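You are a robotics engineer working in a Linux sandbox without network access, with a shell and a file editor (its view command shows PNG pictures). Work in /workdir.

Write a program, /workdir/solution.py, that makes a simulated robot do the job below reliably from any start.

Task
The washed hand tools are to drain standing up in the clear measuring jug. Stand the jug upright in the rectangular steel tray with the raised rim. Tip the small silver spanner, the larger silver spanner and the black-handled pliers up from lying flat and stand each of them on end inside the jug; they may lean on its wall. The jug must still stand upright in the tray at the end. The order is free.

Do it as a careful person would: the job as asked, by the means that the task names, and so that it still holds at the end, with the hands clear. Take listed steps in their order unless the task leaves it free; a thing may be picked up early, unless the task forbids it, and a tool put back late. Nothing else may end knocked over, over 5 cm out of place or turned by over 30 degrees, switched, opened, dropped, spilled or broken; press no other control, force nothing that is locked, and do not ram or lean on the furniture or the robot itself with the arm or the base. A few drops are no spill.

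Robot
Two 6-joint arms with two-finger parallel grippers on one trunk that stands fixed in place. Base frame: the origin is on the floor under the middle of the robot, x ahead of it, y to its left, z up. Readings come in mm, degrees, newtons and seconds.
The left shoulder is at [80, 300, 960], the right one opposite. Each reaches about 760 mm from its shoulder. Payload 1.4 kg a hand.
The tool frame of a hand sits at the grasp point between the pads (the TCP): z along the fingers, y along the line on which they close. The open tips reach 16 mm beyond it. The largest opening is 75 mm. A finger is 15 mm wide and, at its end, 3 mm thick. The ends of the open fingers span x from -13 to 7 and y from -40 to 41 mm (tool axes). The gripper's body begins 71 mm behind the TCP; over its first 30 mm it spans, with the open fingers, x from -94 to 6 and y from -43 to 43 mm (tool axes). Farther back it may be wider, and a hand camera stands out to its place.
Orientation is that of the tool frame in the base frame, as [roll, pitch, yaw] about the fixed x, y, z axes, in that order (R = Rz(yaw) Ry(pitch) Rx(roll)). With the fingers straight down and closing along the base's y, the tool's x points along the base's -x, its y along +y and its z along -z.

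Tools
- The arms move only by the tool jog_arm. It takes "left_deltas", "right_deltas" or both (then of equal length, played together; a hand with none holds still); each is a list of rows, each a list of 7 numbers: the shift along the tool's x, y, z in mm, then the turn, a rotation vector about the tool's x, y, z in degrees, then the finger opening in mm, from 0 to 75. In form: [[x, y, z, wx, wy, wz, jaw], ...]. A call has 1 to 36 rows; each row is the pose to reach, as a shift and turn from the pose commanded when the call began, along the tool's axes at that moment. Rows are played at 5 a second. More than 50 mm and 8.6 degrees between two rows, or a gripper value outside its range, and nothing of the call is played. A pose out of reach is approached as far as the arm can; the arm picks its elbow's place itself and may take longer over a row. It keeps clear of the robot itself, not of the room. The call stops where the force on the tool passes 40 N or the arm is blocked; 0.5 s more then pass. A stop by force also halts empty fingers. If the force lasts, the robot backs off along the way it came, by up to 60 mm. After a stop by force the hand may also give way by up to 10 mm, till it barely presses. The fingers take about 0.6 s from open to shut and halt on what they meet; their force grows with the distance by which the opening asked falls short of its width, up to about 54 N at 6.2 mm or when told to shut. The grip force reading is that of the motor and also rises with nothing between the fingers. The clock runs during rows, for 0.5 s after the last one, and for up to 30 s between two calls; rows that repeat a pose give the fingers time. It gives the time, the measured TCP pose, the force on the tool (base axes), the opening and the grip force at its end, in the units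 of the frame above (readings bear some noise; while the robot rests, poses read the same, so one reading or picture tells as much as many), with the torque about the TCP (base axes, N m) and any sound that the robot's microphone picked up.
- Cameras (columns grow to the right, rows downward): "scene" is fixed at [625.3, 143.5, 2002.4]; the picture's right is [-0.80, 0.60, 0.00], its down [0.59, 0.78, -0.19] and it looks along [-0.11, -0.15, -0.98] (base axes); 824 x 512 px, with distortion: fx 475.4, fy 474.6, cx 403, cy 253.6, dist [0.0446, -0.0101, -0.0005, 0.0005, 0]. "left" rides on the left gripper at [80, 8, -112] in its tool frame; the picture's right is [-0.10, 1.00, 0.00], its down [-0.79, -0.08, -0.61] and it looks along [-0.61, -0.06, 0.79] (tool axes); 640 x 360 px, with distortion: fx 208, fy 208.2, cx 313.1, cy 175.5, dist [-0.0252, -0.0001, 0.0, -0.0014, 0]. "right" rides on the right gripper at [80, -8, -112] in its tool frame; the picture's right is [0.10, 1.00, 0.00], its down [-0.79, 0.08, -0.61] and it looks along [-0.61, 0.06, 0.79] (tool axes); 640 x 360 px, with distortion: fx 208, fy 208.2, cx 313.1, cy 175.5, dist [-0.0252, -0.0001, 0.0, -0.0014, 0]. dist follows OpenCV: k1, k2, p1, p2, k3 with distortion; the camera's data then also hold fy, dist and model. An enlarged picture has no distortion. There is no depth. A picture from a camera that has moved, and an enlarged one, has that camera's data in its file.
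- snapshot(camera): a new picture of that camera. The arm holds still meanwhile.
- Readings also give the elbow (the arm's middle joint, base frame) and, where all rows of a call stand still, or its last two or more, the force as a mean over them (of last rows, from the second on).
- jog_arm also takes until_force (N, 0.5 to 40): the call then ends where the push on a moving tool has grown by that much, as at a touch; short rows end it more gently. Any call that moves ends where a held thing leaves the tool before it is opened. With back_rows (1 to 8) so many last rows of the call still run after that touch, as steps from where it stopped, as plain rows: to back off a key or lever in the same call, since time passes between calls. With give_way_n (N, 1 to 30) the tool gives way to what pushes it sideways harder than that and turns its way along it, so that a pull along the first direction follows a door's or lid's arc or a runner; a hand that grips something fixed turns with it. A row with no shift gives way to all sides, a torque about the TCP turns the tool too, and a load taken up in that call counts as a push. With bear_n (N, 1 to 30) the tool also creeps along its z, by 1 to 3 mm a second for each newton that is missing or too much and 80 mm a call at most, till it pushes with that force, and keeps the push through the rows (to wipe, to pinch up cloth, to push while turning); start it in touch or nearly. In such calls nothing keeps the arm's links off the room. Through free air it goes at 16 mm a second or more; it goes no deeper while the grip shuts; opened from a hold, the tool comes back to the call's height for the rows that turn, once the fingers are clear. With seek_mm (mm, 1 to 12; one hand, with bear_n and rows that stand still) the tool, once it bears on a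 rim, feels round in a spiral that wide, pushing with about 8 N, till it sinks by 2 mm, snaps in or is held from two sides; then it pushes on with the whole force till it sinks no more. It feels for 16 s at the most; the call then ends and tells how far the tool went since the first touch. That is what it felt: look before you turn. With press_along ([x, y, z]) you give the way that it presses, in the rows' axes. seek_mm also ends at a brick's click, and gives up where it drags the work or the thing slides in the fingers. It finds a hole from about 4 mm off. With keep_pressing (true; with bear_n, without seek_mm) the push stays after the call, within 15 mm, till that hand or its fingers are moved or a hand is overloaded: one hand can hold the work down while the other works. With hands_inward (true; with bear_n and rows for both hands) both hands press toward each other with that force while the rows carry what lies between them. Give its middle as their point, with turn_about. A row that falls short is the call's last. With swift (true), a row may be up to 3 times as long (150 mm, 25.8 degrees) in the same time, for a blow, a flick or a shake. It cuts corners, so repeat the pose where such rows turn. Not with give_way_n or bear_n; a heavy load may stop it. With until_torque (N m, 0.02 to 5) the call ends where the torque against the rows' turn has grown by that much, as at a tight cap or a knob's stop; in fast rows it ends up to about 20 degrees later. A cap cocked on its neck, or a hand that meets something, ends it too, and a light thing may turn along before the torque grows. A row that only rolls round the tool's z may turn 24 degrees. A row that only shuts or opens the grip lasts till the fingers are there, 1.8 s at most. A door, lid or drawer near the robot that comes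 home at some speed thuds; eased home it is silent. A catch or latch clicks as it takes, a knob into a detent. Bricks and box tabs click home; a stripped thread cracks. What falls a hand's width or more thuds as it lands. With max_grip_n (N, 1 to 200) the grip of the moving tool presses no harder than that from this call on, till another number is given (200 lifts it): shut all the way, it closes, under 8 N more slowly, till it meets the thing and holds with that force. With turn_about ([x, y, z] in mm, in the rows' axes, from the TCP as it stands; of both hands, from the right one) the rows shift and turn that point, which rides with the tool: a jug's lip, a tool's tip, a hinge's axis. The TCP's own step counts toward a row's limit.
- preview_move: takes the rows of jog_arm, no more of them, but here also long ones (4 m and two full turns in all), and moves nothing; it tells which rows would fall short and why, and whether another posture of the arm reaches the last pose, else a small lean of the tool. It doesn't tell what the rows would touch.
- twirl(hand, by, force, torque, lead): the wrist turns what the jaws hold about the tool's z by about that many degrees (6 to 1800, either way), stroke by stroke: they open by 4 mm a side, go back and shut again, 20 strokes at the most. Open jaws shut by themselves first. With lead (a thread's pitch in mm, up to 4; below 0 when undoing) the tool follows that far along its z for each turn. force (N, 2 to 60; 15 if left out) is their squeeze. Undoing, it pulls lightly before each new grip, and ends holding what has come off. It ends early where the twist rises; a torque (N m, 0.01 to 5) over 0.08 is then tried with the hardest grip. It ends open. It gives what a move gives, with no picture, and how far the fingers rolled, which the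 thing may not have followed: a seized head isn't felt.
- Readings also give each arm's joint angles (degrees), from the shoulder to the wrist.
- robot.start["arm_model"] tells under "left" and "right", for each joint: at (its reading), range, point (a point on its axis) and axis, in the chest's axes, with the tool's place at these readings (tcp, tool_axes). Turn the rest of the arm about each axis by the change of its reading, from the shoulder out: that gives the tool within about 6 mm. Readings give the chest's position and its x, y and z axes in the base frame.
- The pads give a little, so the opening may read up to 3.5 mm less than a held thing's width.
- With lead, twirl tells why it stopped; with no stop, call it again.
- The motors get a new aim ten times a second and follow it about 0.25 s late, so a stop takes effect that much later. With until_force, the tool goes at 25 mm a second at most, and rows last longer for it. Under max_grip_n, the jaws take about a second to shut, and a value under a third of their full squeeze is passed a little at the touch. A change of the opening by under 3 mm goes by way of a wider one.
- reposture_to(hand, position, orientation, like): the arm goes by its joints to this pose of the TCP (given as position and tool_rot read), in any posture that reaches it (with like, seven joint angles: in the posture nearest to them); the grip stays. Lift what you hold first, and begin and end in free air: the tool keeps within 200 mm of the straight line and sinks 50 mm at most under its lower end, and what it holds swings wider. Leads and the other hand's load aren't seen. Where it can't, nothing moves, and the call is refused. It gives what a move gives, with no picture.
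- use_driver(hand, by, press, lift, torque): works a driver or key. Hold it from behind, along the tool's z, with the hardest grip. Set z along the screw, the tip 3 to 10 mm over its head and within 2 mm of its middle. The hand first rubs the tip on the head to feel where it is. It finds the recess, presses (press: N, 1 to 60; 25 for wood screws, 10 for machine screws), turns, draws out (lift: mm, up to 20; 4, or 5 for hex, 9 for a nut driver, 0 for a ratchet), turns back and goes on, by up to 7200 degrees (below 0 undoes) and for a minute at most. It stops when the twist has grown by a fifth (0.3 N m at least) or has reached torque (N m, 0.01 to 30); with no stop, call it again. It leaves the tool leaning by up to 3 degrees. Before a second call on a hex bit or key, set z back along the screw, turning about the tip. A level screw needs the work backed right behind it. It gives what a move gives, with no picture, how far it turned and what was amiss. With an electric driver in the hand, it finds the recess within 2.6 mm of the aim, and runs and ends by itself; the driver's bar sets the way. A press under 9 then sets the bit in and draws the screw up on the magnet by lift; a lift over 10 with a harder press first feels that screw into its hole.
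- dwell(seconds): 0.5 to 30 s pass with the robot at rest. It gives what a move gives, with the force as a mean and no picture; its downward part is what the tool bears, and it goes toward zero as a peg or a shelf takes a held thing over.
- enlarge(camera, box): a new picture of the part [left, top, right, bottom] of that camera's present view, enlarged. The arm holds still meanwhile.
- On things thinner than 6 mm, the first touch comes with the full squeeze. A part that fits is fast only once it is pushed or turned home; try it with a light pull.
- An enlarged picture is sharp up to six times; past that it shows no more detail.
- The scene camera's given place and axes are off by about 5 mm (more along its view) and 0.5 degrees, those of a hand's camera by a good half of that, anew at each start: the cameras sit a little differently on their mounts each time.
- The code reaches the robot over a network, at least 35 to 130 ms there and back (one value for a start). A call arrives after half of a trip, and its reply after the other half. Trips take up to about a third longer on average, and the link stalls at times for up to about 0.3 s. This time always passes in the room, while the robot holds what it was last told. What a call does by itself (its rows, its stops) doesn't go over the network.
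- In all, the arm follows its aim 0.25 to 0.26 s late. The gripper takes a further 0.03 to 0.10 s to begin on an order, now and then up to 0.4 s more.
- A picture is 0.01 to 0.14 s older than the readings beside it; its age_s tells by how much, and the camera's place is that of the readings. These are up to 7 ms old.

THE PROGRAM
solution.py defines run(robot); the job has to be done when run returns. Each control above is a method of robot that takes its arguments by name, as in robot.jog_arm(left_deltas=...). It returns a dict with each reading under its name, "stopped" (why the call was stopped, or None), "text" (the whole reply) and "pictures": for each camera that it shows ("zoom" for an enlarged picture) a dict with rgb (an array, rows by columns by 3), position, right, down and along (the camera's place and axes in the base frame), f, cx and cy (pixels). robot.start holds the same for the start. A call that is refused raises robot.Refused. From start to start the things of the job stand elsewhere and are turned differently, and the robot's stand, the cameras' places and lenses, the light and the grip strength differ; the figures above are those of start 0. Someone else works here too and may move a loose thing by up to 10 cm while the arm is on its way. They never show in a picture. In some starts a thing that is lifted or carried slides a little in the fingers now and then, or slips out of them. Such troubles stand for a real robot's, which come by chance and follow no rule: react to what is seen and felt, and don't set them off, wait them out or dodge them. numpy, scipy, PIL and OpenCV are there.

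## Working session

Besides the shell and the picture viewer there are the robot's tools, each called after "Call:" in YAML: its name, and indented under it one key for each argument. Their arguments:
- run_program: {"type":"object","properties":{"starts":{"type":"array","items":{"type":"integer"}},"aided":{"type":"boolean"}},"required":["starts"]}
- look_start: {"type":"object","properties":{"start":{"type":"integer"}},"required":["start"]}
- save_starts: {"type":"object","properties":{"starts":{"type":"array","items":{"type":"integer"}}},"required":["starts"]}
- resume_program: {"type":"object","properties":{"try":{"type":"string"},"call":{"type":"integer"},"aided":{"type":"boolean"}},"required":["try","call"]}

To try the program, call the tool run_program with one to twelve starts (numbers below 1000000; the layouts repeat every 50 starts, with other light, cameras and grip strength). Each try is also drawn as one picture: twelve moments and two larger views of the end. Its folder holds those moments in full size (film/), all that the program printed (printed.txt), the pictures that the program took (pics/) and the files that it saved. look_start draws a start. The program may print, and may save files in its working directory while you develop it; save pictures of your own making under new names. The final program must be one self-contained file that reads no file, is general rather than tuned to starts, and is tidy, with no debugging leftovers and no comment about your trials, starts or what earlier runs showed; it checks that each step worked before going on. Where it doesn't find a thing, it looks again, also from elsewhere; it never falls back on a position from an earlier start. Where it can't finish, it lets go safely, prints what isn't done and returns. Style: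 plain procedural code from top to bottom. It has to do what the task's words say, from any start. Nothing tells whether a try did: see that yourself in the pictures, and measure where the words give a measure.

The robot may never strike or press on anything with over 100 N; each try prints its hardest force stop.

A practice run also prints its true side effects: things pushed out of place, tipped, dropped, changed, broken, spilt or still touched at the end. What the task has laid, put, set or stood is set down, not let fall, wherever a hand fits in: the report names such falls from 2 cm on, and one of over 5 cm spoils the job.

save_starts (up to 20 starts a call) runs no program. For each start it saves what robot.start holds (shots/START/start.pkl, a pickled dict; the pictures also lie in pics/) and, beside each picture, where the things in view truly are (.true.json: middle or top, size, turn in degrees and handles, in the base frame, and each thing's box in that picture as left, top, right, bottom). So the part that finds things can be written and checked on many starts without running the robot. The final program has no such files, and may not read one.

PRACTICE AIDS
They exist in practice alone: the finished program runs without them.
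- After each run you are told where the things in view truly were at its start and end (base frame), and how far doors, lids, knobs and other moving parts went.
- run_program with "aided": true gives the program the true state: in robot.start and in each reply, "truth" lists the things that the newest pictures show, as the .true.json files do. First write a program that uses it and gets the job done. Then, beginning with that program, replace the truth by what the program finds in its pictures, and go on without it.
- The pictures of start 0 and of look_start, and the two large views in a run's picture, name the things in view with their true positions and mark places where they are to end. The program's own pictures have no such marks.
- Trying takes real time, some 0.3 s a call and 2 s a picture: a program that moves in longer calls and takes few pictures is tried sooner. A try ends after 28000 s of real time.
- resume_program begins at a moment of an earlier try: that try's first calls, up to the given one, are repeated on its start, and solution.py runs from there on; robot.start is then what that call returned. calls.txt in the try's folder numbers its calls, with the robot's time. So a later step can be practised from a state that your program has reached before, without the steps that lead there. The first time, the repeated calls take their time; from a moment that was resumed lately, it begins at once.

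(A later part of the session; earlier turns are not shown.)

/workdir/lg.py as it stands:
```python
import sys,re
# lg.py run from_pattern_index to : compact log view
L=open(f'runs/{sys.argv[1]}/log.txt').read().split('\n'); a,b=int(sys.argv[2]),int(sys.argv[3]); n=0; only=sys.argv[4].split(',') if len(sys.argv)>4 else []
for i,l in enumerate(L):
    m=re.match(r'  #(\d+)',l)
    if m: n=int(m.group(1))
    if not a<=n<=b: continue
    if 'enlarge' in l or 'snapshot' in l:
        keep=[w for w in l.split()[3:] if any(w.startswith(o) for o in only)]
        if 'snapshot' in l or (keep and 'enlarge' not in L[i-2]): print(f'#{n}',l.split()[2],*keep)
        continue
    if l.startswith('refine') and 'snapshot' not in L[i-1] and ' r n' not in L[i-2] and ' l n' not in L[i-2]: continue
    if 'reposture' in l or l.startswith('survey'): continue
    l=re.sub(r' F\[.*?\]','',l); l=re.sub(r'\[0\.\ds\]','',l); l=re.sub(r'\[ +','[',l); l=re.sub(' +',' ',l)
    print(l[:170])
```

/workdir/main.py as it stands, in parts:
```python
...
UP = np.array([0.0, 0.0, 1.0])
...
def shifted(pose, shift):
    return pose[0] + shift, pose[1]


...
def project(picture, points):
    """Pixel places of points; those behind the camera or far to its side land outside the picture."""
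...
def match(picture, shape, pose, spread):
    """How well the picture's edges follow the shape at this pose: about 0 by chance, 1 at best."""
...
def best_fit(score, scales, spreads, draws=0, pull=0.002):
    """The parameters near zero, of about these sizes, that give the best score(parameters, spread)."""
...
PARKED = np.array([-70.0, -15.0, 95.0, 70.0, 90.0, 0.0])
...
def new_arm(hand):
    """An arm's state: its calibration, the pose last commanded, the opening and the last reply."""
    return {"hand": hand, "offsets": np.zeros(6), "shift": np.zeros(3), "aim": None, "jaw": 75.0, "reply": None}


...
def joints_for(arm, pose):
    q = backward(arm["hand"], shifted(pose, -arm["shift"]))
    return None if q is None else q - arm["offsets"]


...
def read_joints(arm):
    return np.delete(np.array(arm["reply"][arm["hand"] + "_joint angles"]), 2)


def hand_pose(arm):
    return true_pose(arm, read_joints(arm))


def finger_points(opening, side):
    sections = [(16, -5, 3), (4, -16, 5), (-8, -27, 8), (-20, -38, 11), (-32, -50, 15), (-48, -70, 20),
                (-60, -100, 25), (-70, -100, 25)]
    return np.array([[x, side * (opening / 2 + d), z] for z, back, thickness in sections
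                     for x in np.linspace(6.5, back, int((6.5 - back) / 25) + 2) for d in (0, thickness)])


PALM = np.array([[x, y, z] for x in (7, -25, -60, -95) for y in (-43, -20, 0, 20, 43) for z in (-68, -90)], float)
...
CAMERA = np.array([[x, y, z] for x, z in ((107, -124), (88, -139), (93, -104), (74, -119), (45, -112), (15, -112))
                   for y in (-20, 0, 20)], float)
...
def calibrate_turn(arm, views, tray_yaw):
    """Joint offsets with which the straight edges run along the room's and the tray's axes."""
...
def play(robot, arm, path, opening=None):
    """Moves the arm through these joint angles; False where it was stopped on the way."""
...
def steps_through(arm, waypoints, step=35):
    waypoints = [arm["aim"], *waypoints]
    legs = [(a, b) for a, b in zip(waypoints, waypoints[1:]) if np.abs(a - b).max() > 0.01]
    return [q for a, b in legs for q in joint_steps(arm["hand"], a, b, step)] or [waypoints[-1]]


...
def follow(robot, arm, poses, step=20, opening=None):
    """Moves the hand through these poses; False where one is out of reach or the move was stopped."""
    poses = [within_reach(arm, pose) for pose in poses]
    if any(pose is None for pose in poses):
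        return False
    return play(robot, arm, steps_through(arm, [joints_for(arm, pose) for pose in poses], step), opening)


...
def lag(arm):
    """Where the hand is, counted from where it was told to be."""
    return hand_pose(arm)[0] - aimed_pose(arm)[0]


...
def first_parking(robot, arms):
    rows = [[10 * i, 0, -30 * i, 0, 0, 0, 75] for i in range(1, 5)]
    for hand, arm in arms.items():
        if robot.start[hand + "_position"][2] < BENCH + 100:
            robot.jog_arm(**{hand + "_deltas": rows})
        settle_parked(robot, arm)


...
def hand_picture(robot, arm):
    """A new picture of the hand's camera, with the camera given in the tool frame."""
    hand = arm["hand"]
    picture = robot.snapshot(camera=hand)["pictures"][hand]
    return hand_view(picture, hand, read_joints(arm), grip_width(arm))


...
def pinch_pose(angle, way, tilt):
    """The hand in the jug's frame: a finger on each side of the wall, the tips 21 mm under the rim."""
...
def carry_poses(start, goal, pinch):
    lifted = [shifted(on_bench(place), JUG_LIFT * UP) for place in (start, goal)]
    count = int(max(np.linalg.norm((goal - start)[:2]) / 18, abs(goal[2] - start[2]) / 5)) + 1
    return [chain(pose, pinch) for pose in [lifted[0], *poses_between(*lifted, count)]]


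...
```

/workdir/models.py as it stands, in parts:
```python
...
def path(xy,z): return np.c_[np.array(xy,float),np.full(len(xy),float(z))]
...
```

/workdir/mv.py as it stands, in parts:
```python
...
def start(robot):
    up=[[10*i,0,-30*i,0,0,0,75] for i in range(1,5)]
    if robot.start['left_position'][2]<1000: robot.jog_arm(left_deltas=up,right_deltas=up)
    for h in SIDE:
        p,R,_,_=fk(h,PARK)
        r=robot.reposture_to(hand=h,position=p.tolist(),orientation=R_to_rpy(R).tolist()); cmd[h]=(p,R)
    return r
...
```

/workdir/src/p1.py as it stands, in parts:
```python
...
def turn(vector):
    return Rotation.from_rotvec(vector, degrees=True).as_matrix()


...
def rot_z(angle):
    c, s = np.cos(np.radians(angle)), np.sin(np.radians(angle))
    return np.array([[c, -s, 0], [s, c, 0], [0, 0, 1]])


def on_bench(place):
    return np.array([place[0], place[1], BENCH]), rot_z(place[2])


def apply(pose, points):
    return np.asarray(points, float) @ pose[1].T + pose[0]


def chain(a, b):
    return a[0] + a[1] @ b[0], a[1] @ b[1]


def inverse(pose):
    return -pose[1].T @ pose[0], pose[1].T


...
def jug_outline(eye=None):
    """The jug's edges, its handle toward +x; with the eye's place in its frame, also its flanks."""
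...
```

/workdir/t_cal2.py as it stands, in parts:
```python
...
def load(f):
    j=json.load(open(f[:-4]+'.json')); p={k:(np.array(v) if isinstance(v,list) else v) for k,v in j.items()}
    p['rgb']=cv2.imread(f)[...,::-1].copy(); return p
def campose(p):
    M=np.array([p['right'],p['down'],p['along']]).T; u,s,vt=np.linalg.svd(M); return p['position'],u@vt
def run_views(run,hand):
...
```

View /tmp/o.png

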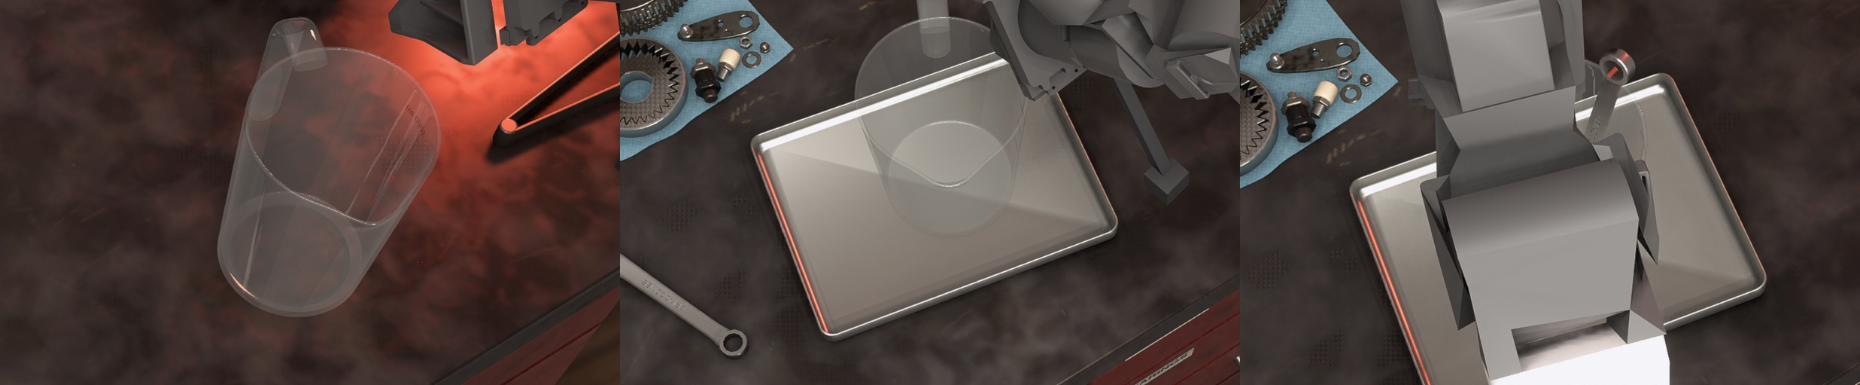

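```bash
cd /workdir && python - <<'EOF'
from t_cal2 import *
L=open('runs/016_start12/log.txt').read().split('\n')
n=[int(re.match(r'  #(\d+)',l).group(1)) for l in L if re.match(r'  #\d+ enlarge',l)]
F=sorted(glob.glob('runs/016_start12/pics/*_zoom.png'))
p=load(F[n.index(58)]); pl=np.array([556,88,335.])
sh=jug_outline(apply(inverse(on_bench(pl)),p['position']))
for z in (0,4,15,30,45,60):
    x,s=best_fit(lambda x,sp:match(p,sh,(on_bench(pl+x[:3])[0]+z*UP,turn([x[3],x[4],0])@rot_z(pl[2]+x[2])),sp),(8,8,5,2,2),(3,1),600); print(z,x,round(s,2))
EOF
grep -n "CAL" runs/016_start12/log.txt; sed -n 55,64p runs/016_start12/calls.txt; grep "^  #57 \|^  #63 " runs/016_start12/log.txt
```

```text
0 [ 2.5 -4.2 -2.9 -1.3 -0.9] 0.48
4 [ 0.6 -3.4 -2.9 -1.3 -0.8] 0.49
15 [-5.  -1.3 -2.3 -1.3 -1. ] 0.53
30 [-12.1   2.3  -2.1  -1.2  -0.9] 0.5
45 [-19.9   5.1  -1.7  -1.3  -0.2] 0.35
60 [-17.7   5.6  -2.2  -2.4  -2.9] 0.33
57:CAL right [ 0.2  0.7  0.6  5.2  2.3 -0.3] [11.4  8.4 -1.8] (0.49,0.70)
83:CAL left [-0.  -0.9 -0.5 -1.7  2.5 -0.9] [-15.1 -10.9  -0.6] (0.40,0.49)
55 89.8 s jog_arm
56 91.6 s jog_arm
57 97.2 s jog_arm
58 97.2 s enlarge
59 100.5 s jog_arm
60 101.2 s jog_arm
61 102.0 s jog_arm
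62 103.0 s jog_arm
63 105.7 s jog_arm
64 112.9 s jog_arm
  #57 t97.2 r n25 err [-1.1 -2.2 14.1] [ 1.2 -1.3 0.1] at [ 563.9  42.8 1102.9] F[-6.5, -7.4, -3.4] w2.9/0 g55.8 
  #63 t105.7 r n10 err [ 2.  0.2 16.8] [ 1.9 -2.3 -0.2] at [ 567.1  46. 1112. ] F[-6.7, -6.3, -3.4] w29.9/30 g0.0 
```

```bash
cd /workdir && grep -h "/0 g" runs/016_start12/log.txt | grep " r n" | sed 's/err.*\] w/w/' | awk '{print $1,$5,$6}' | tr '\n' ';'; echo; for r in runs/01[56]*; do echo -n "$r: "; grep -h "/0 g" $r/log.txt | awk '{for(i=1;i<=NF;i++) if($i ~ /^w[0-9.]+\/0$/) print $3 $i}' | sed 's/\/0//' | uniq | tr '\n' ' ' | cut -c1-230; done; python lg.py 016_start12 76 97 jug | cut -c1-130 | grep -v "^still\|^refine"
```

```text
#54 w4.0/0 g55.8;#55 w3.9/0 g56.2;#56 w3.9/0 g55.7;#57 w2.9/0 g55.8;#59 w2.9/0 g56.2;#60 w2.9/0 g55.9;#61 w2.9/0 g56.2;#335 w1.6/0 g56.2;#389 w2.1/0 g56.1;
runs/015_start14: rw3.9 lw9.4 lw9.3 lw13.5 lw17.5 lw17.6 lw9.6 lw9.5 lw9.3 
runs/015_start19: rw7.7 rw7.6 lw10.6 lw13.5 lw13.4 lw17.6 lw0.0 lw9.6 lw9.5 lw9.3 
runs/015_start9: rw5.0 rw4.9 lw13.2 lw13.1 lw0.3 lw18.0 lw17.9 lw17.5 lw17.4 lw17.5 lw17.2 lw0.0 lw9.4 lw9.3 lw9.6 lw9.5 lw9.6 
runs/016_start12: rw4.0 rw3.9 rw2.9 lw4.7 lw13.8 lw12.3 lw0.0 lw17.6 lw9.2 lw9.1 lw9.3 lw8.9 lw8.8 lw0.1 rw1.6 rw2.1 
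runs/016_start3: rw5.6 rw5.5 rw9.7 rw13.8 rw13.3 rw13.2 
runs/016_start4: rw3.9 lw13.5 lw13.4 lw12.4 lw17.1 lw17.0 lw16.9 lw16.7 lw9.5 lw9.4 lw9.5 lw9.6 
runs/016_start8: rw6.2 rw6.1 rw6.2 rw5.8 lw13.1 lw17.6 lw0.2 lw9.7 lw9.6 
best_find(jug (pic,pic,pic,pic) {4.0:.,142.0:.}) -> {place:[582.6 95.8 321.2],flipped:False,fit:0.51} 
look_around({right:right,left:left}) -> None 
plan_jug(left) -> (([9.5 -56.2 140. ],.),[554.7 101.2 321.2]) 
 #77 t122.6 l n28 err [-1.1 1. 2.9] [-0.3 -0.2 0.2] at [553.5 46.6 1108.5] w50.0/50 g0.2 
#78 scene jug[597,89,976]y-38t0z904
 #79 t125.3 l n10 err [-0.4 0.1 -1.4] [-0.2 0.1 0.2] at [554.4 45.7 1039.1] w50.0/50 g0.1 
 #80 t126.5 l n1 err [-1.5 0.4 -1.8] [-0.2 0.5 -0. ] at [553.3 46.4 1038.2] w4.7/0 g56.1 
 #81 t128.9 l n9 err [-4. 0.2 -13.2] [0.6 2.4 -0.2] at [551.1 45.8 1066.3] w4.7/0 g55.9 
 #82 t130.7 l n6 err [-3.2 0.2 -19.3] [1. 3.3 -0.2] at [552.1 46. 1071.7] w4.7/0 g55.7 
 #83 t132.9 l n6 err [-2.3 1.9 -12.8] [0.8 2.4 -0.1] at [524.6 53. 1078.7] w4.7/0 g56.1 
#84 scene jug[565,94,1017]y-37t3z940
 #85 t135.4 l n9 err [-3.4 1.2 -16.8] [1. 2.9 -0.2] at [524.4 52.4 1047.3] w4.7/0 g55.8 
 #86 t136.2 l n1 err [-4. 1.3 -16.3] [1.1 3. -0.2] at [524.1 52.6 1044.5] w4.7/0 g55.9 
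 #87 t137.0 l n1 err [-4.2 1.5 -16.3] [1.1 3. -0.2] at [523.5 52.9 1040. ] w4.7/0 g56.2 
 #88 t137.8 l n1 err [-2.3 0.8 -13.4] [0.8 2.4 -0.2] at [525.3 52. 1039.2] w4.7/0 g55.7 
 #89 t138.6 l n1 err [-2.5 0.6 -10.1] [0.5 1.9 -0.2] at [524.8 52.2 1038.8] w4.7/0 g55.8 
 #90 t139.5 l n1 err [-1.1 -0. -6.8] [0.3 1.4 -0.2] at [526.4 51.4 1038. ] w4.7/0 g56.0 
 #91 t140.3 l n1 err [-1. 0.1 -3.3] [0.1 0.9 -0.2] at [526.2 51.5 1037.3] w4.7/0 g55.7 
 #92 t141.1 l n1 err [-0.1 -0.4 0.3] [-0.1 0.6 -0.2] at [527.2 51.3 1038. ] w4.7/0 g56.1 
 #93 t141.9 l n1 err [-0.6 -0.1 3.6] [-0.2 0.1 -0.1] at [526.1 51.1 1036.9] w4.7/0 g56.2 
 #94 t142.7 l n1 err [-1.2 -0. 7.8] [-0.3 -0.1 -0.1] at [526. 51.2 1036.9] w4.7/0 g56.2 
lower_to_touch(left 1023.17 5) -> True 
carry_jug(left ([9.5 -56.2 140. ],.) [554.7 101.2 321.2]) -> None 
 #95 t143.7 l n1 err [-1.2 0.5 0. ] [-0.2 0.3 -0.1] at [526.2 51.8 1029.5] w30.0/30 g0.1 
 #96 t146.2 l n10 err [-0.6 0.3 3.1] [-0.5 -0.5 -0.1] at [526.2 51.8 1097.2] w30.0/30 g0.1 
move_jug(left ([9.5 -56.2 140. ],.) [554.7 101.2 321.2]) -> None 
 #97 t152.2 l n27 err [1.1 0.3 0.5] [0.1 -0. 0. ] at [130.8 546.6 1095.8] w30.0/30 g0.1 
```

```bash
cd /workdir && python - <<'EOF'
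from t_cal2 import *
L=open('runs/016_start12/log.txt').read().split('\n')
n=[int(re.match(r'  #(\d+)',l).group(1)) for l in L if re.match(r'  #\d+ enlarge',l)]
F=sorted(glob.glob('runs/016_start12/pics/*_zoom.png'))
p=load(F[n.index(58)])
best=min(((np.linalg.norm(pinch_pose(a,w,t)[0]-[30.2,-48.3,138.6]),a,w,t) for a in range(-130,131,10) for w in (1,-1) for t in (34,44,54,61,67,72)))
print(best); P=chain(on_bench([554.6,101.2,337.7]),pinch_pose(*best[1:]))
ims=[]
for z in (1103,1053):
    im=cv2.resize(np.clip(p['rgb'][0:260,330:824,::-1]*1.6,0,255).astype(np.uint8),None,fx=1.6,fy=1.6,interpolation=cv2.INTER_CUBIC)
    Q=(np.array([563.9,42.8,z]),P[1])
    for pts,c in ((finger_points(3,1),(0,0,255)),(PALM,(0,255,0)),(CAMERA[:12],(255,128,0))):
        for u,v in (project(p,apply(Q,pts))-[330,0])*1.6: cv2.circle(im,(int(u),int(v)),2,c,-1)
    ims.append(im)
cv2.imwrite('/tmp/o.png',np.hstack(ims))
EOF
```

```text
(np.float64(0.06522730530152794), -60, -1, 54)
```

View /tmp/o.png

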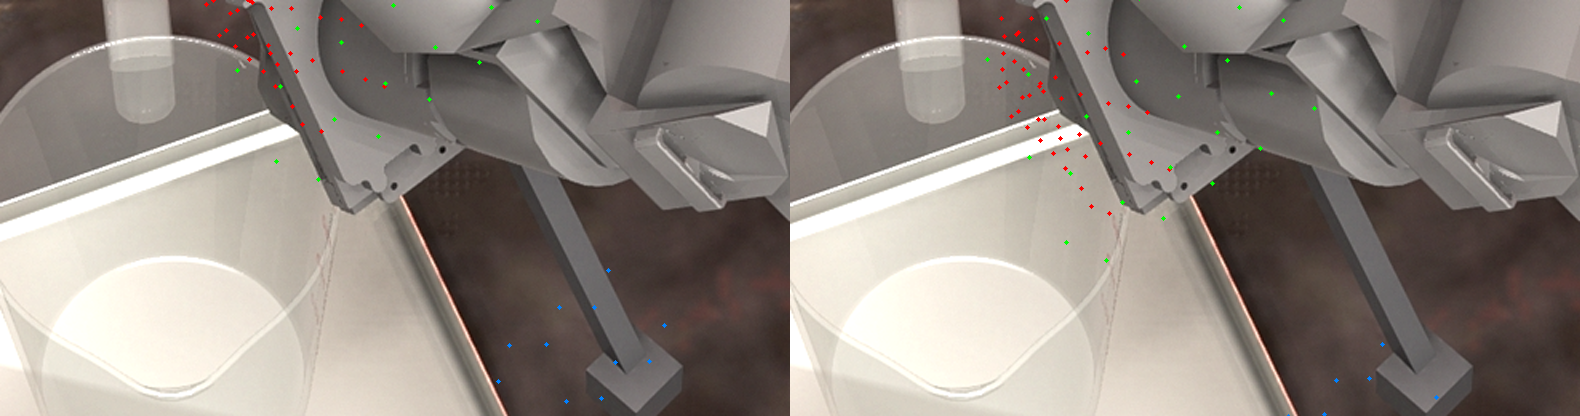

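```bash
cd /workdir && cat > solution.py <<'EOF'
def run(robot):
    o=[]
    for k in range(3):
        for j in (0,0,30 if k else 6):
            r=robot.jog_arm(left_deltas=[[0,0,0,0,0,0,j]],right_deltas=[[0,0,0,0,0,0,j]])
            o.append(f"{j}:{r['left_grip_width']}/{r['left_gripper_force']:.0f},{r['right_grip_width']}/{r['right_gripper_force']:.0f}")
    print(*o)
EOF
```

```text
(no output)
```

Call:
run_program:
  starts: [12,3]
  aided: true

```text
start 12: the program ran to its end; ended at 8 s after 9 calls; force stops 0; side effects: none; picture: runs/017_start12/film.png
truly, at the start (base frame, mm): measuring jug middle [520.0, -276.0, 972.0], turned -21.0 degrees; drying tray top [560.0, 101.0, 901.0], turned -101.0 degrees; spanner middle [421.0, 448.0, 903.0], turned 142.0 degrees; oil jug top [506.0, -271.0, 904.0], turned -21.0 degrees; spanner middle [602.0, 322.0, 904.0], turned 23.0 degrees; circlip pliers middle [616.0, 485.0, 905.0], turned -90.0 degrees; steel tongs middle [516.0, -586.0, 908.0], turned -90.0 degrees; drying tray middle [560.0, 101.0, 909.0], turned -101.0 degrees; spanners drawer middle [560.0, -250.0, 740.0], slid to 0.0 (shut 0.0, open 400.0); pliers handle middle [586.0, 503.0, 906.0], turned to -0.0 degrees (shut 0.0, open 14.0); bearings drawer middle [560.0, -250.0, 624.0], slid to 0.0 (shut 0.0, open 400.0); steel parts dish middle [730.0, -430.0, 921.0], turned -90.0 degrees; neutral switch middle [739.0, 204.0, 910.0], turned -135.0 degrees
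truly, at the end (base frame, mm): measuring jug middle [520.0, -276.0, 972.0], turned -21.0 degrees; drying tray top [560.0, 101.0, 901.0], turned -101.0 degrees; spanner middle [421.0, 448.0, 903.0], turned 142.0 degrees; oil jug top [506.0, -271.0, 904.0], turned -21.0 degrees; spanner middle [602.0, 322.0, 904.0], turned 23.0 degrees; circlip pliers middle [616.0, 485.0, 905.0], turned -90.0 degrees; steel tongs middle [516.0, -586.0, 908.0], turned -90.0 degrees; drying tray middle [560.0, 101.0, 909.0], turned -101.0 degrees; spanners drawer middle [560.0, -250.0, 740.0], slid to 0.0 (shut 0.0, open 400.0); pliers handle middle [586.0, 503.0, 906.0], turned to -0.0 degrees (shut 0.0, open 14.0); bearings drawer middle [560.0, -250.0, 624.0], slid to 0.0 (shut 0.0, open 400.0); steel parts dish middle [730.0, -430.0, 921.0], turned -90.0 degrees; neutral switch middle [739.0, 204.0, 910.0], turned -135.0 degrees
truly, parts that move: spanners drawer slides from 0 (shut) to 400 (open) mm: 0 at the start, 0 to 0 on the way, 0 at the end; pliers handle turns from 0 (shut) to 14 (open) degrees: -0 at the start, -0 to -0 on the way, -0 at the end; bearings drawer slides from 0 (shut) to 400 (open) mm: 0 at the start, 0 to 0 on the way, 0 at the end
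0:0.1/42,0.0/41 0:0.1/43,0.0/41 6:6.2/0,6.0/0 0:0.1/43,0.0/43 0:0.1/43,0.0/43 30:30.0/0,30.2/0 0:0.1/43,0.0/43 0:0.1/43,0.0/43 30:30.3/0,29.8/0

start 3: the program ran to its end; ended at 9 s after 9 calls; force stops 0; side effects: none; picture: runs/017_start3/film.png
truly, at the start (base frame, mm): measuring jug middle [546.0, -357.0, 972.0], turned -99.0 degrees; drying tray top [636.0, -96.0, 901.0], turned -74.0 degrees; spanner middle [512.0, 139.0, 903.0], turned -125.0 degrees; oil jug top [548.0, -343.0, 904.0], turned -99.0 degrees; spanner middle [594.0, 333.0, 904.0], turned -82.0 degrees; circlip pliers middle [724.0, 162.0, 905.0], turned 84.0 degrees; steel tongs middle [616.0, -736.0, 908.0], turned -90.0 degrees; pliers handle middle [752.0, 140.0, 906.0], turned to -0.0 degrees (shut 0.0, open 14.0); spanners drawer middle [660.0, -400.0, 740.0], slid to 0.0 (shut 0.0, open 400.0); inspection cover middle [600.0, 660.0, 904.0], turned -90.0 degrees
truly, at the end (base frame, mm): measuring jug middle [546.0, -357.0, 972.0], turned -99.0 degrees; drying tray top [636.0, -96.0, 901.0], turned -74.0 degrees; spanner middle [512.0, 139.0, 903.0], turned -125.0 degrees; oil jug top [548.0, -343.0, 904.0], turned -99.0 degrees; spanner middle [594.0, 333.0, 904.0], turned -82.0 degrees; circlip pliers middle [724.0, 162.0, 905.0], turned 84.0 degrees; steel tongs middle [616.0, -736.0, 908.0], turned -90.0 degrees; pliers handle middle [752.0, 140.0, 906.0], turned to -0.0 degrees (shut 0.0, open 14.0); spanners drawer middle [660.0, -400.0, 740.0], slid to 0.0 (shut 0.0, open 400.0); inspection cover middle [600.0, 660.0, 904.0], turned -90.0 degrees
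truly, parts that move: pliers handle turns from 0 (shut) to 14 (open) degrees: -0 at the start, -0 to -0 on the way, -0 at the end; spanners drawer slides from 0 (shut) to 400 (open) mm: 0 at the start, 0 to 0 on the way, 0 at the end
0:0.0/43,0.0/35 0:0.0/43,0.0/35 6:6.0/0,6.1/0 0:0.0/43,0.2/43 0:0.0/44,0.2/44 30:30.1/0,30.1/0 0:0.1/43,0.0/43 0:0.1/44,0.0/44 30:30.0/0,30.3/0
```

```bash
cd /workdir && cat > solution.py <<'EOF'
def run(robot):
    s=robot.start
    print({k:v for k,v in s.items() if k.startswith('right')})
    r=robot.snapshot(camera='right')
    print([ (x['name'],x.get('centre'),x.get('tilt')) for x in r['truth'] if 'jug' in x['name']])
    r=robot.dwell(seconds=1.0); print(r['right_position'],r['right_grip_width'],r['right_gripper_force'])
    r=robot.snapshot(camera='scene')
    print([ (x['name'],x.get('centre'),x.get('tilt')) for x in r['truth'] if 'jug' in x['name']])
EOF
```

```text
(no output)
```

Call:
resume_program:
  try: "016_start12"
  call: 57
  aided: true

```text
start 12: the program ran to its end; ended at 99 s after 3 calls; force stops 0; side effects: oil jug is still touched; picture: runs/018_start12/film.png
truly, at the start (base frame, mm): measuring jug middle [520.0, -276.0, 972.0], turned -21.0 degrees; drying tray top [560.0, 101.0, 901.0], turned -101.0 degrees; spanner middle [421.0, 448.0, 903.0], turned 142.0 degrees; oil jug top [506.0, -271.0, 904.0], turned -21.0 degrees; spanner middle [602.0, 322.0, 904.0], turned 23.0 degrees; circlip pliers middle [616.0, 485.0, 905.0], turned -90.0 degrees; steel tongs middle [516.0, -586.0, 908.0], turned -90.0 degrees; drying tray middle [560.0, 101.0, 909.0], turned -101.0 degrees; spanners drawer middle [560.0, -250.0, 740.0], slid to 0.0 (shut 0.0, open 400.0); pliers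 handle middle [586.0, 503.0, 906.0], turned to -0.0 degrees (shut 0.0, open 14.0); bearings drawer middle [560.0, -250.0, 624.0], slid to 0.0 (shut 0.0, open 400.0); steel parts dish middle [730.0, -430.0, 921.0], turned -90.0 degrees; neutral switch middle [739.0, 204.0, 910.0], turned -135.0 degrees
truly, at the end (base frame, mm): measuring jug middle [571.0, 80.0, 978.0], turned -27.0 degrees; drying tray top [560.0, 101.0, 901.0], turned -101.0 degrees; spanner middle [421.0, 448.0, 903.0], turned 142.0 degrees; oil jug top [559.0, 86.0, 909.0], turned -27.0 degrees; spanner middle [602.0, 322.0, 904.0], turned 23.0 degrees; circlip pliers middle [616.0, 485.0, 905.0], turned -90.0 degrees; drying tray middle [560.0, 101.0, 909.0], turned -101.0 degrees; bolted input shaft middle [785.0, -84.0, 1112.0], turned to 0.0 degrees (shut 0.0, open 360.0); washer middle [740.0, 162.0, 901.0], turned -90.0 degrees; breather middle [742.0, 183.0, 907.0], turned 37.0 degrees; neutral switch middle [739.0, 204.0, 910.0], turned -135.0 degrees; shift arm middle [780.0, 171.0, 908.0], turned -109.0 degrees; pump drive gear middle [761.0, 254.0, 907.0], turned -96.0 degrees; pump ring gear middle [766.0, 254.0, 907.0], turned -95.0 degrees; bolt shank middle [918.0, 57.0, 1148.0], slid to 0.0 (shut 0.0, open 63.0); inner mounting bolt middle [915.0, 94.0, 1148.0], turned to 0.0 degrees (shut 0.0, open 14283.0)
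truly, parts that move: spanners drawer slides from 0 (shut) to 400 (open) mm: 0 at the start, 0 to 0 on the way, 0 at the end; pliers handle turns from 0 (shut) to 14 (open) degrees: -0 at the start, -0 to -0 on the way, -0 at the end; bearings drawer slides from 0 (shut) to 400 (open) mm: 0 at the start, 0 to 0 on the way, 0 at the end; bolted input shaft turns from 0 (shut) to 360 (open) degrees: 0 at the start, 0 to 0 on the way, 0 at the end; heater dial turns from 0 (shut) to 90 (open) degrees: 0 at the start, 0 to 0 on the way, 0 at the end; bolt shank slides from 0 (shut) to 63 (open) mm: 0 at the start, 0 to 0 on the way, 0 at the end; inner mounting bolt turns from 0 (shut) to 14283 (open) degrees: 0 at the start, 0 to 0 on the way, 0 at the end
{'right_position': [560.5, 47.7, 1130.5], 'right_tool_rot': [159.1, 60.6, 172.0], 'right_force': [-6.8, -7.5, -4.6], 'right_moment': [0.14, -0.01, 0.09], 'right_grip_width': 3.2, 'right_gripper_force': 55.8, 'right_joint angles': [38.7, 47.1, 0.0, 22.5, 49.7, 110.3, 22.4], 'right_elbow': [224.6, -167.3, 1139.9], "right joints allow a turn about the tool's z of": [90.0, 0.0]}
[('measuring jug', [572.0, 80.0, 979.0], 2), ('oil jug', None, None)]
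[561.6, 46.9, 1110.0] 3.2 55.8
[('measuring jug', [571.0, 80.0, 978.0], 1), ('oil jug', None, None)]
```

```bash
cd /workdir && ls runs/018_start12/pics | tr '\n' ' '; python - <<'EOF'
import glob,cv2,numpy as np
f=sorted(glob.glob('runs/018_start12/pics/*_right.png'))[-1]; g=sorted(glob.glob('runs/018_start12/pics/*_scene.png'))[-1]
a=cv2.resize(cv2.imread(f),(960,540),interpolation=cv2.INTER_CUBIC); b=cv2.imread(g)[60:300,280:560]; b=cv2.resize(b,(630,540),interpolation=cv2.INTER_CUBIC)
cv2.imwrite('/tmp/o.png',np.clip(np.hstack([a,b])*1.4,0,255).astype(np.uint8))
EOF
```

```text
072_right.json 072_right.png 074_scene.json 074_scene.png 
```

View /tmp/o.png

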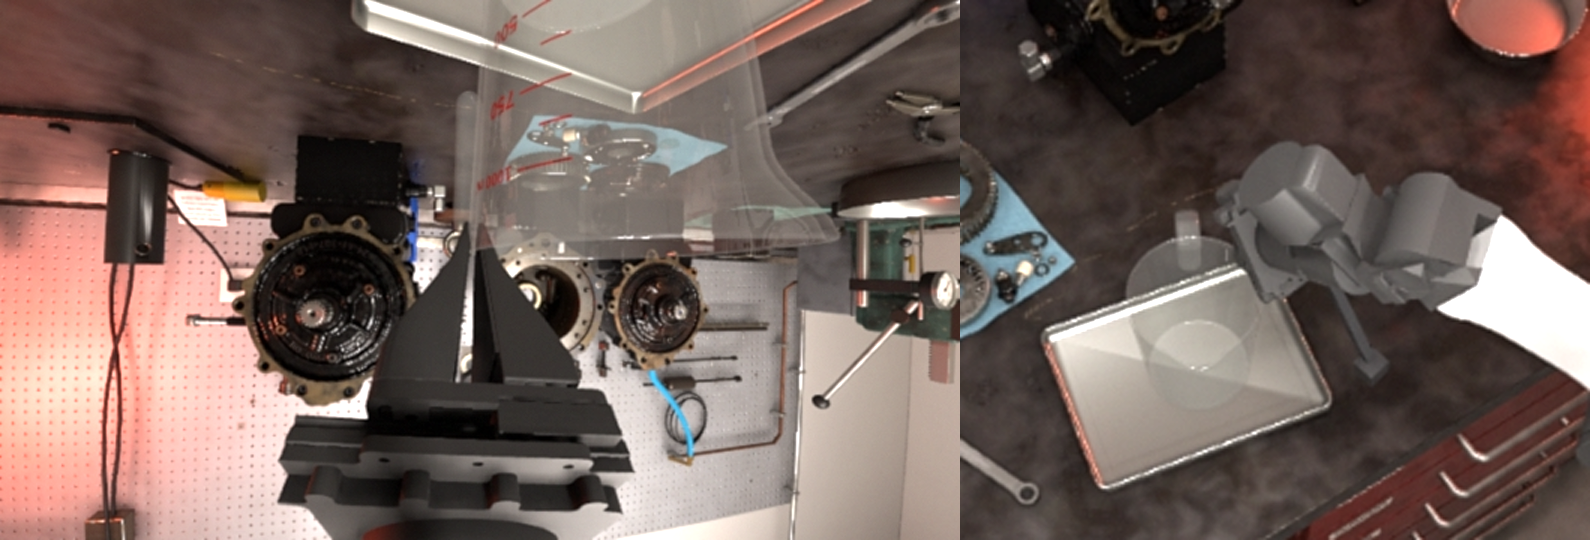

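```bash
cd /workdir && cat > solution.py <<'EOF'
import numpy as np
from scipy.spatial.transform import Rotation
def run(robot):
    def show(t,r):
        p=robot.snapshot(camera='scene')
        print(t,r['right_position'],r['right_joint angles'],r['right_force'],r['right_grip_width'],[(x.get('centre'),x.get('tilt')) for x in p['truth'] if 'measuring' in x['name']],r.get('stopped'))
    R=Rotation.from_euler('xyz',robot.start['right_tool_rot'],degrees=True).as_matrix()
    show('dwell',robot.dwell(seconds=3.0))
    for dz in (20,20,20,-20,-20,-20,-20):
        show(dz,robot.jog_arm(right_deltas=[[*(R.T@[0,0,dz*k/3]),0,0,0,0] for k in (1,2,3)]))
EOF
```

```text
(no output)
```

Call:
resume_program:
  try: "016_start12"
  call: 57
  aided: true

```text
start 12: the program ran to its end; ended at 109 s after 16 calls; force stops 4, the hardest at 40 N; side effects: oil jug is still touched; picture: runs/019_start12/film.png
truly, at the start (base frame, mm): measuring jug middle [520.0, -276.0, 972.0], turned -21.0 degrees; drying tray top [560.0, 101.0, 901.0], turned -101.0 degrees; spanner middle [421.0, 448.0, 903.0], turned 142.0 degrees; oil jug top [506.0, -271.0, 904.0], turned -21.0 degrees; spanner middle [602.0, 322.0, 904.0], turned 23.0 degrees; circlip pliers middle [616.0, 485.0, 905.0], turned -90.0 degrees; steel tongs middle [516.0, -586.0, 908.0], turned -90.0 degrees; drying tray middle [560.0, 101.0, 909.0], turned -101.0 degrees; spanners drawer middle [560.0, -250.0, 740.0], slid to 0.0 (shut 0.0, open 400.0); pliers handle middle [586.0, 503.0, 906.0], turned to -0.0 degrees (shut 0.0, open 14.0); bearings drawer middle [560.0, -250.0, 624.0], slid to 0.0 (shut 0.0, open 400.0); steel parts dish middle [730.0, -430.0, 921.0], turned -90.0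 degrees; neutral switch middle [739.0, 204.0, 910.0], turned -135.0 degrees
truly, at the end (base frame, mm): measuring jug middle [566.0, 75.0, 979.0], turned -30.0 degrees; drying tray top [560.0, 101.0, 901.0], turned -101.0 degrees; spanner middle [421.0, 448.0, 903.0], turned 142.0 degrees; oil jug top [556.0, 85.0, 910.0], turned -30.0 degrees; spanner middle [602.0, 322.0, 904.0], turned 23.0 degrees; circlip pliers middle [616.0, 485.0, 905.0], turned -90.0 degrees; drying tray middle [560.0, 101.0, 909.0], turned -101.0 degrees; bolted input shaft middle [785.0, -84.0, 1112.0], turned to 0.0 degrees (shut 0.0, open 360.0); washer middle [740.0, 162.0, 901.0], turned -90.0 degrees; breather middle [742.0, 183.0, 907.0], turned 37.0 degrees; neutral switch middle [739.0, 204.0, 910.0], turned -135.0 degrees; shift arm middle [780.0, 171.0, 908.0], turned -109.0 degrees; pump drive gear middle [761.0, 254.0, 907.0], turned -96.0 degrees; pump ring gear middle [766.0, 254.0, 907.0], turned -95.0 degrees; bolt shank middle [918.0, 57.0, 1148.0], slid to 0.0 (shut 0.0, open 63.0); inner mounting bolt middle [915.0, 94.0, 1148.0], turned to 0.0 degrees (shut 0.0, open 14283.0)
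truly, parts that move: spanners drawer slides from 0 (shut) to 400 (open) mm: 0 at the start, 0 to 0 on the way, 0 at the end; pliers handle turns from 0 (shut) to 14 (open) degrees: -0 at the start, -0 to -0 on the way, -0 at the end; bearings drawer slides from 0 (shut) to 400 (open) mm: 0 at the start, 0 to 0 on the way, 0 at the end; bolted input shaft turns from 0 (shut) to 360 (open) degrees: 0 at the start, 0 to 0 on the way, 0 at the end; bolt shank slides from 0 (shut) to 63 (open) mm: 0 at the start, 0 to 0 on the way, 0 at the end; inner mounting bolt turns from 0 (shut) to 14283 (open) degrees: 0 at the start, 0 to 0 on the way, 0 at the end
dwell [557.7, 44.2, 1072.9] [38.7, 49.1, 0.0, 26.9, 51.9, 110.5, 22.4] [9.3, 7.4, 5.9] 4.3 [([564.0, 77.0, 979.0], 3)] stopped (right hand): the force on the tool passed its limit at 40 N (the readings are from after the stop); the commanded pose is now the measured one
20 [557.7, 43.6, 1086.5] [38.7, 48.6, 0.0, 25.8, 52.0, 110.7, 22.8] [6.5, 5.2, 4.7] 4.3 [([563.0, 75.0, 979.0], 3)] stopped in row 3 (right hand): the force on the tool passed its limit at 40 N (the readings are from after the stop); the commanded pose is now the measured one
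20 [556.4, 41.1, 1080.3] [38.6, 48.5, 0.0, 26.5, 52.6, 110.9, 23.1] [-3.0, -2.0, -5.6] 4.3 [([562.0, 74.0, 979.0], 3)] stopped in row 3 (right hand): the force on the tool passed its limit at 40 N (the readings are from after the stop); the commanded pose is now the measured one
20 [552.0, 38.2, 1078.2] [38.8, 48.3, 0.0, 26.6, 54.1, 111.3, 23.4] [-2.6, -2.5, -4.3] 4.3 [([558.0, 70.0, 979.0], 3)] stopped in row 3 (right hand): the force on the tool passed its limit at 40 N (the readings are from after the stop); the commanded pose is now the measured one
-20 [542.5, 30.0, 1032.4] [38.7, 43.0, 0.0, 44.2, 46.8, 111.1, 23.0] [11.6, 10.4, 4.2] 4.2 [([566.0, 74.0, 986.0], 2)] None
-20 [545.1, 32.7, 1049.8] [38.7, 37.5, 0.0, 53.3, 37.3, 111.2, 23.1] [9.3, 7.3, 6.7] 4.2 [([568.0, 75.0, 977.0], 1)] None
-20 [545.7, 33.5, 1069.7] [38.8, 32.7, 0.0, 60.2, 29.4, 111.3, 23.1] [3.2, 2.9, 10.8] 4.2 [([566.0, 75.0, 978.0], 2)] None
-20 [546.4, 32.1, 1067.9] [38.7, 30.1, 0.0, 66.7, 22.7, 111.6, 23.0] [1.4, 0.9, 12.5] 4.3 [([566.0, 75.0, 979.0], 3)] None
```

```bash
cd /workdir && cat > solution.py <<'EOF'
import sys; sys.path.insert(0,'/workdir')
from main import *
np.set_printoptions(precision=1,suppress=True,linewidth=200)
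def run(robot):
    arm=new_arm('right'); arm.update(offsets=np.array([.2,.7,.6,5.2,2.3,-.3]),shift=np.array([11.4,8.4,-1.8]),reply=robot.start,jaw=0.)
    pinch=pinch_pose(-60,-1,54)
    way=[shifted(p,11.6*UP) for p in carry_poses(np.array([500.2,-271.2,337.7]),np.array([554.6,101.2,337.7]),pinch)]
    arm['aim']=joints_for(arm,way[0])
    for k in range(1,len(way),3):
        ok=follow(robot,arm,way[k:k+3]); r=arm['reply']; p=robot.snapshot(camera='scene')
        print(k,hand_pose(arm)[0],lag(arm),read_joints(arm),r['right_force'],r['right_grip_width'],[(x.get('centre'),x.get('tilt')) for x in p['truth'] if 'measuring' in x['name']],r['stopped'])
        if not ok: break
    print([(j['range']) for j in robot.start.get('arm_model',{}).get('right',{}).get('joints',[])])
EOF
```

```text
(no output)
```

Call:
resume_program:
  try: "016_start12"
  call: 56
  aided: true

```text
start 12: the program ran to its end; ended at 106 s after 14 calls; force stops 0; side effects: oil jug is still touched; picture: runs/020_start12/film.png
truly, at the start (base frame, mm): measuring jug middle [520.0, -276.0, 972.0], turned -21.0 degrees; drying tray top [560.0, 101.0, 901.0], turned -101.0 degrees; spanner middle [421.0, 448.0, 903.0], turned 142.0 degrees; oil jug top [506.0, -271.0, 904.0], turned -21.0 degrees; spanner middle [602.0, 322.0, 904.0], turned 23.0 degrees; circlip pliers middle [616.0, 485.0, 905.0], turned -90.0 degrees; steel tongs middle [516.0, -586.0, 908.0], turned -90.0 degrees; drying tray middle [560.0, 101.0, 909.0], turned -101.0 degrees; spanners drawer middle [560.0, -250.0, 740.0], slid to 0.0 (shut 0.0, open 400.0); pliers handle middle [586.0, 503.0, 906.0], turned to -0.0 degrees (shut 0.0, open 14.0); bearings drawer middle [560.0, -250.0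, 624.0], slid to 0.0 (shut 0.0, open 400.0); steel parts dish middle [730.0, -430.0, 921.0], turned -90.0 degrees; neutral switch middle [739.0, 204.0, 910.0], turned -135.0 degrees
truly, at the end (base frame, mm): measuring jug middle [575.0, 83.0, 986.0], turned -25.0 degrees; drying tray top [560.0, 101.0, 901.0], turned -101.0 degrees; spanner middle [421.0, 448.0, 903.0], turned 142.0 degrees; oil jug top [564.0, 88.0, 917.0], turned -25.0 degrees; spanner middle [602.0, 322.0, 904.0], turned 23.0 degrees; circlip pliers middle [616.0, 485.0, 905.0], turned -90.0 degrees; drying tray middle [560.0, 101.0, 909.0], turned -101.0 degrees; bolted input shaft middle [785.0, -84.0, 1112.0], turned to 0.0 degrees (shut 0.0, open 360.0); washer middle [740.0, 162.0, 901.0], turned -90.0 degrees; breather middle [742.0, 183.0, 907.0], turned 37.0 degrees; neutral switch middle [739.0, 204.0, 910.0], turned -135.0 degrees; shift arm middle [780.0, 171.0, 908.0], turned -109.0 degrees; pump drive gear middle [761.0, 254.0, 907.0], turned -96.0 degrees; pump ring gear middle [766.0, 254.0, 907.0], turned -95.0 degrees; bolt shank middle [918.0, 57.0, 1148.0], slid to 0.0 (shut 0.0, open 63.0); inner mounting bolt middle [915.0, 94.0, 1148.0], turned to 0.0 degrees (shut 0.0, open 14283.0)
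truly, parts that move: spanners drawer slides from 0 (shut) to 400 (open) mm: 0 at the start, 0 to 0 on the way, 0 at the end; pliers handle turns from 0 (shut) to 14 (open) degrees: -0 at the start, -0 to -0 on the way, -0 at the end; bearings drawer slides from 0 (shut) to 400 (open) mm: 0 at the start, 0 to 0 on the way, 0 at the end; bolted input shaft turns from 0 (shut) to 360 (open) degrees: 0 at the start, 0 to 0 on the way, 0 at the end; heater dial turns from 0 (shut) to 90 (open) degrees: 0 at the start, 0 to 0 on the way, 0 at the end; bolt shank slides from 0 (shut) to 63 (open) mm: 0 at the start, 0 to 0 on the way, 0 at the end; inner mounting bolt turns from 0 (shut) to 14283 (open) degrees: 0 at the start, 0 to 0 on the way, 0 at the end
1 [ 509.1 -276.  1077.2] [ -8.4  -1.9 -13.1] [-1.2  1.7 91.6 29.4 78.9 -2.7] [-5.9, -0.3, -6.0] 4.3 [([523.0, -230.0, 1010.0], 2)] None
4 [ 517.  -224.3 1075.4] [ -8.3  -3.4 -14.9] [ 7.4  4.  89.6 28.7 85.7  2.8] [-7.7, -0.6, -6.4] 4.3 [([530.0, -178.0, 1008.0], 2)] None
7 [ 527.8 -171.3 1077.4] [ -5.3  -3.5 -12.9] [15.4  8.2 84.9 28.5 91.9  7.3] [-5.6, -1.5, -4.9] 4.3 [([542.0, -125.0, 1010.0], 2)] None
10 [ 534.7 -118.4 1078. ] [ -6.1  -3.8 -12.2] [22.7 14.2 77.1 31.2 97.8 11.6] [-4.3, -2.6, -4.6] 4.3 [([548.0, -73.0, 1010.0], 2)] None
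13 [ 544.1  -65.4 1077.5] [ -4.5  -4.  -12.8] [ 28.8  21.9  66.9  34.2 102.5  15.6] [-0.5, -1.3, -2.3] 4.3 [([557.0, -20.0, 1009.0], 2)] None
16 [ 552.8  -12.2 1078.5] [ -3.6  -4.  -11.7] [ 34.2  33.1  49.3  41.9 106.9  19.1] [-7.1, -5.9, -8.1] 3.3 [([571.0, 33.0, 1006.0], 3)] None
19 [ 560.2   39.5 1067.3] [ -4.   -5.5 -22.9] [ 38.7  45.   32.2  46.8 110.4  22.1] [-6.6, -6.7, -8.9] 2.5 [([575.0, 83.0, 984.0], 1)] None
[]
```

```bash
cd /workdir && cat > solution.py <<'EOF'
import sys; sys.path.insert(0,'/workdir')
from main import *
np.set_printoptions(precision=1,suppress=True,linewidth=200)
def run(robot):
    arms={h:new_arm(h) for h in ('right','left')}; first_parking(robot,arms)
    for h,arm in arms.items():
      for j1,j5,j6 in ((38,110,22),(5,90,0)):
        o=[]
        for el in (60,40,32,27,23,20):
            q=np.array([j1,62-el*.9,el,58,j5,j6])
            play(robot,arm,steps_through(arm,[q])); z=hand_pose(arm)[0][2]
            arm['reply']=robot.dwell(seconds=1.5); v=hand_picture(robot,arm); off,f=calibrate_turn(arm,[v],0)
            o.append(f"{el}: z{z:.0f} {lag(arm)[2]:+.0f} dz{hand_pose(arm)[0][2]-z:+.0f} p{off[1:4].sum():.1f}{' STOP' if arm['reply']['stopped'] else ''}")
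            if arm['reply']['stopped']: arm['aim']=read_joints(arm)
        print(h,j1,' | '.join(o))
        play(robot,arm,steps_through(arm,[np.array([j1,0,60,58,j5,j6])]))
      play(robot,arm,steps_through(arm,[PARKED]))
EOF
```

```text
(no output)
```

Call:
run_program:
  starts: [12]
  aided: true

```text
start 12: the program ran to its end; ended at 119 s after 82 calls; force stops 3, the hardest at 40 N; side effects: none; picture: runs/021_start12/film.png
truly, at the start (base frame, mm): measuring jug middle [520.0, -276.0, 972.0], turned -21.0 degrees; drying tray top [560.0, 101.0, 901.0], turned -101.0 degrees; spanner middle [421.0, 448.0, 903.0], turned 142.0 degrees; oil jug top [506.0, -271.0, 904.0], turned -21.0 degrees; spanner middle [602.0, 322.0, 904.0], turned 23.0 degrees; circlip pliers middle [616.0, 485.0, 905.0], turned -90.0 degrees; steel tongs middle [516.0, -586.0, 908.0], turned -90.0 degrees; drying tray middle [560.0, 101.0, 909.0], turned -101.0 degrees; spanners drawer middle [560.0, -250.0, 740.0], slid to 0.0 (shut 0.0, open 400.0); pliers handle middle [586.0, 503.0, 906.0], turned to -0.0 degrees (shut 0.0, open 14.0); bearings drawer middle [560.0, -250.0, 624.0], slid to 0.0 (shut 0.0, open 400.0); steel parts dish middle [730.0, -430.0, 921.0], turned -90.0 degrees; neutral switch middle [739.0, 204.0, 910.0], turned -135.0 degrees
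truly, at the end (base frame, mm): measuring jug middle [520.0, -276.0, 972.0], turned -21.0 degrees; drying tray top [560.0, 101.0, 901.0], turned -101.0 degrees; spanner middle [421.0, 448.0, 903.0], turned 142.0 degrees; oil jug top [506.0, -271.0, 904.0], turned -21.0 degrees; spanner middle [602.0, 322.0, 904.0], turned 23.0 degrees; circlip pliers middle [616.0, 485.0, 905.0], turned -90.0 degrees; steel tongs middle [516.0, -586.0, 908.0], turned -90.0 degrees
truly, parts that move: spanners drawer slides from 0 (shut) to 400 (open) mm: 0 at the start, 0 to 0 on the way, 0 at the end; pliers handle turns from 0 (shut) to 14 (open) degrees: -0 at the start, -0 to -0 on the way, -0 at the end; bearings drawer slides from 0 (shut) to 400 (open) mm: 0 at the start, 0 to 0 on the way, 0 at the end; bolted input shaft turns from 0 (shut) to 360 (open) degrees: 0 at the start, 0 to 0 on the way, 0 at the end; bolt shank slides from 0 (shut) to 63 (open) mm: 0 at the start, 0 to 0 on the way, 0 at the end; inner mounting bolt turns from 0 (shut) to 14283 (open) degrees: 0 at the start, 0 to 0 on the way, 0 at the end; bolt shank slides from 0 (shut) to 42 (open) mm: 0 at the start, 0 to 0 on the way, 0 at the end; outer mounting bolt turns from 0 (shut) to 9474 (open) degrees: 0 at the start, 0 to 0 on the way, 0 at the end
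right 38 60: z1196 -1 dz+0 p6.1 | 40: z1191 +4 dz-1 p6.0 | 32: z1180 +4 dz-1 p5.9 | 27: z1175 +8 dz-1 p5.9 | 23: z1154 -9 dz-5 p6.1 | 20: z1127 +6 dz+6 p5.8
right 5 60: z1198 +5 dz-1 p5.8 | 40: z1189 +8 dz+0 p6.1 | 32: z1179 +9 dz-0 p5.8 | 27: z1174 +9 dz-4 p5.9 | 23: z1153 -37 dz-37 p5.5 STOP | 20: z1142 -5 dz-5 p6.2
left 38 60: z1196 -2 dz+0 p-3.4 | 40: z1186 +1 dz+1 p-3.3 | 32: z1173 +1 dz+2 p-3.3 | 27: z1163 -4 dz-2 p-3.2 | 23: z1161 -1 dz-5 p-3.1 | 20: z1155 +1 dz-2 p-3.2
left 5 60: z1192 -1 dz-1 p-3.3 | 40: z1178 -3 dz+0 p-3.2 | 32: z1167 -2 dz+1 p-3.1 | 27: z1159 -3 dz-0 p-3.1 | 23: z1153 -5 dz-4 p-3.1 | 20: z1146 -1 dz-0 p-3.0
```

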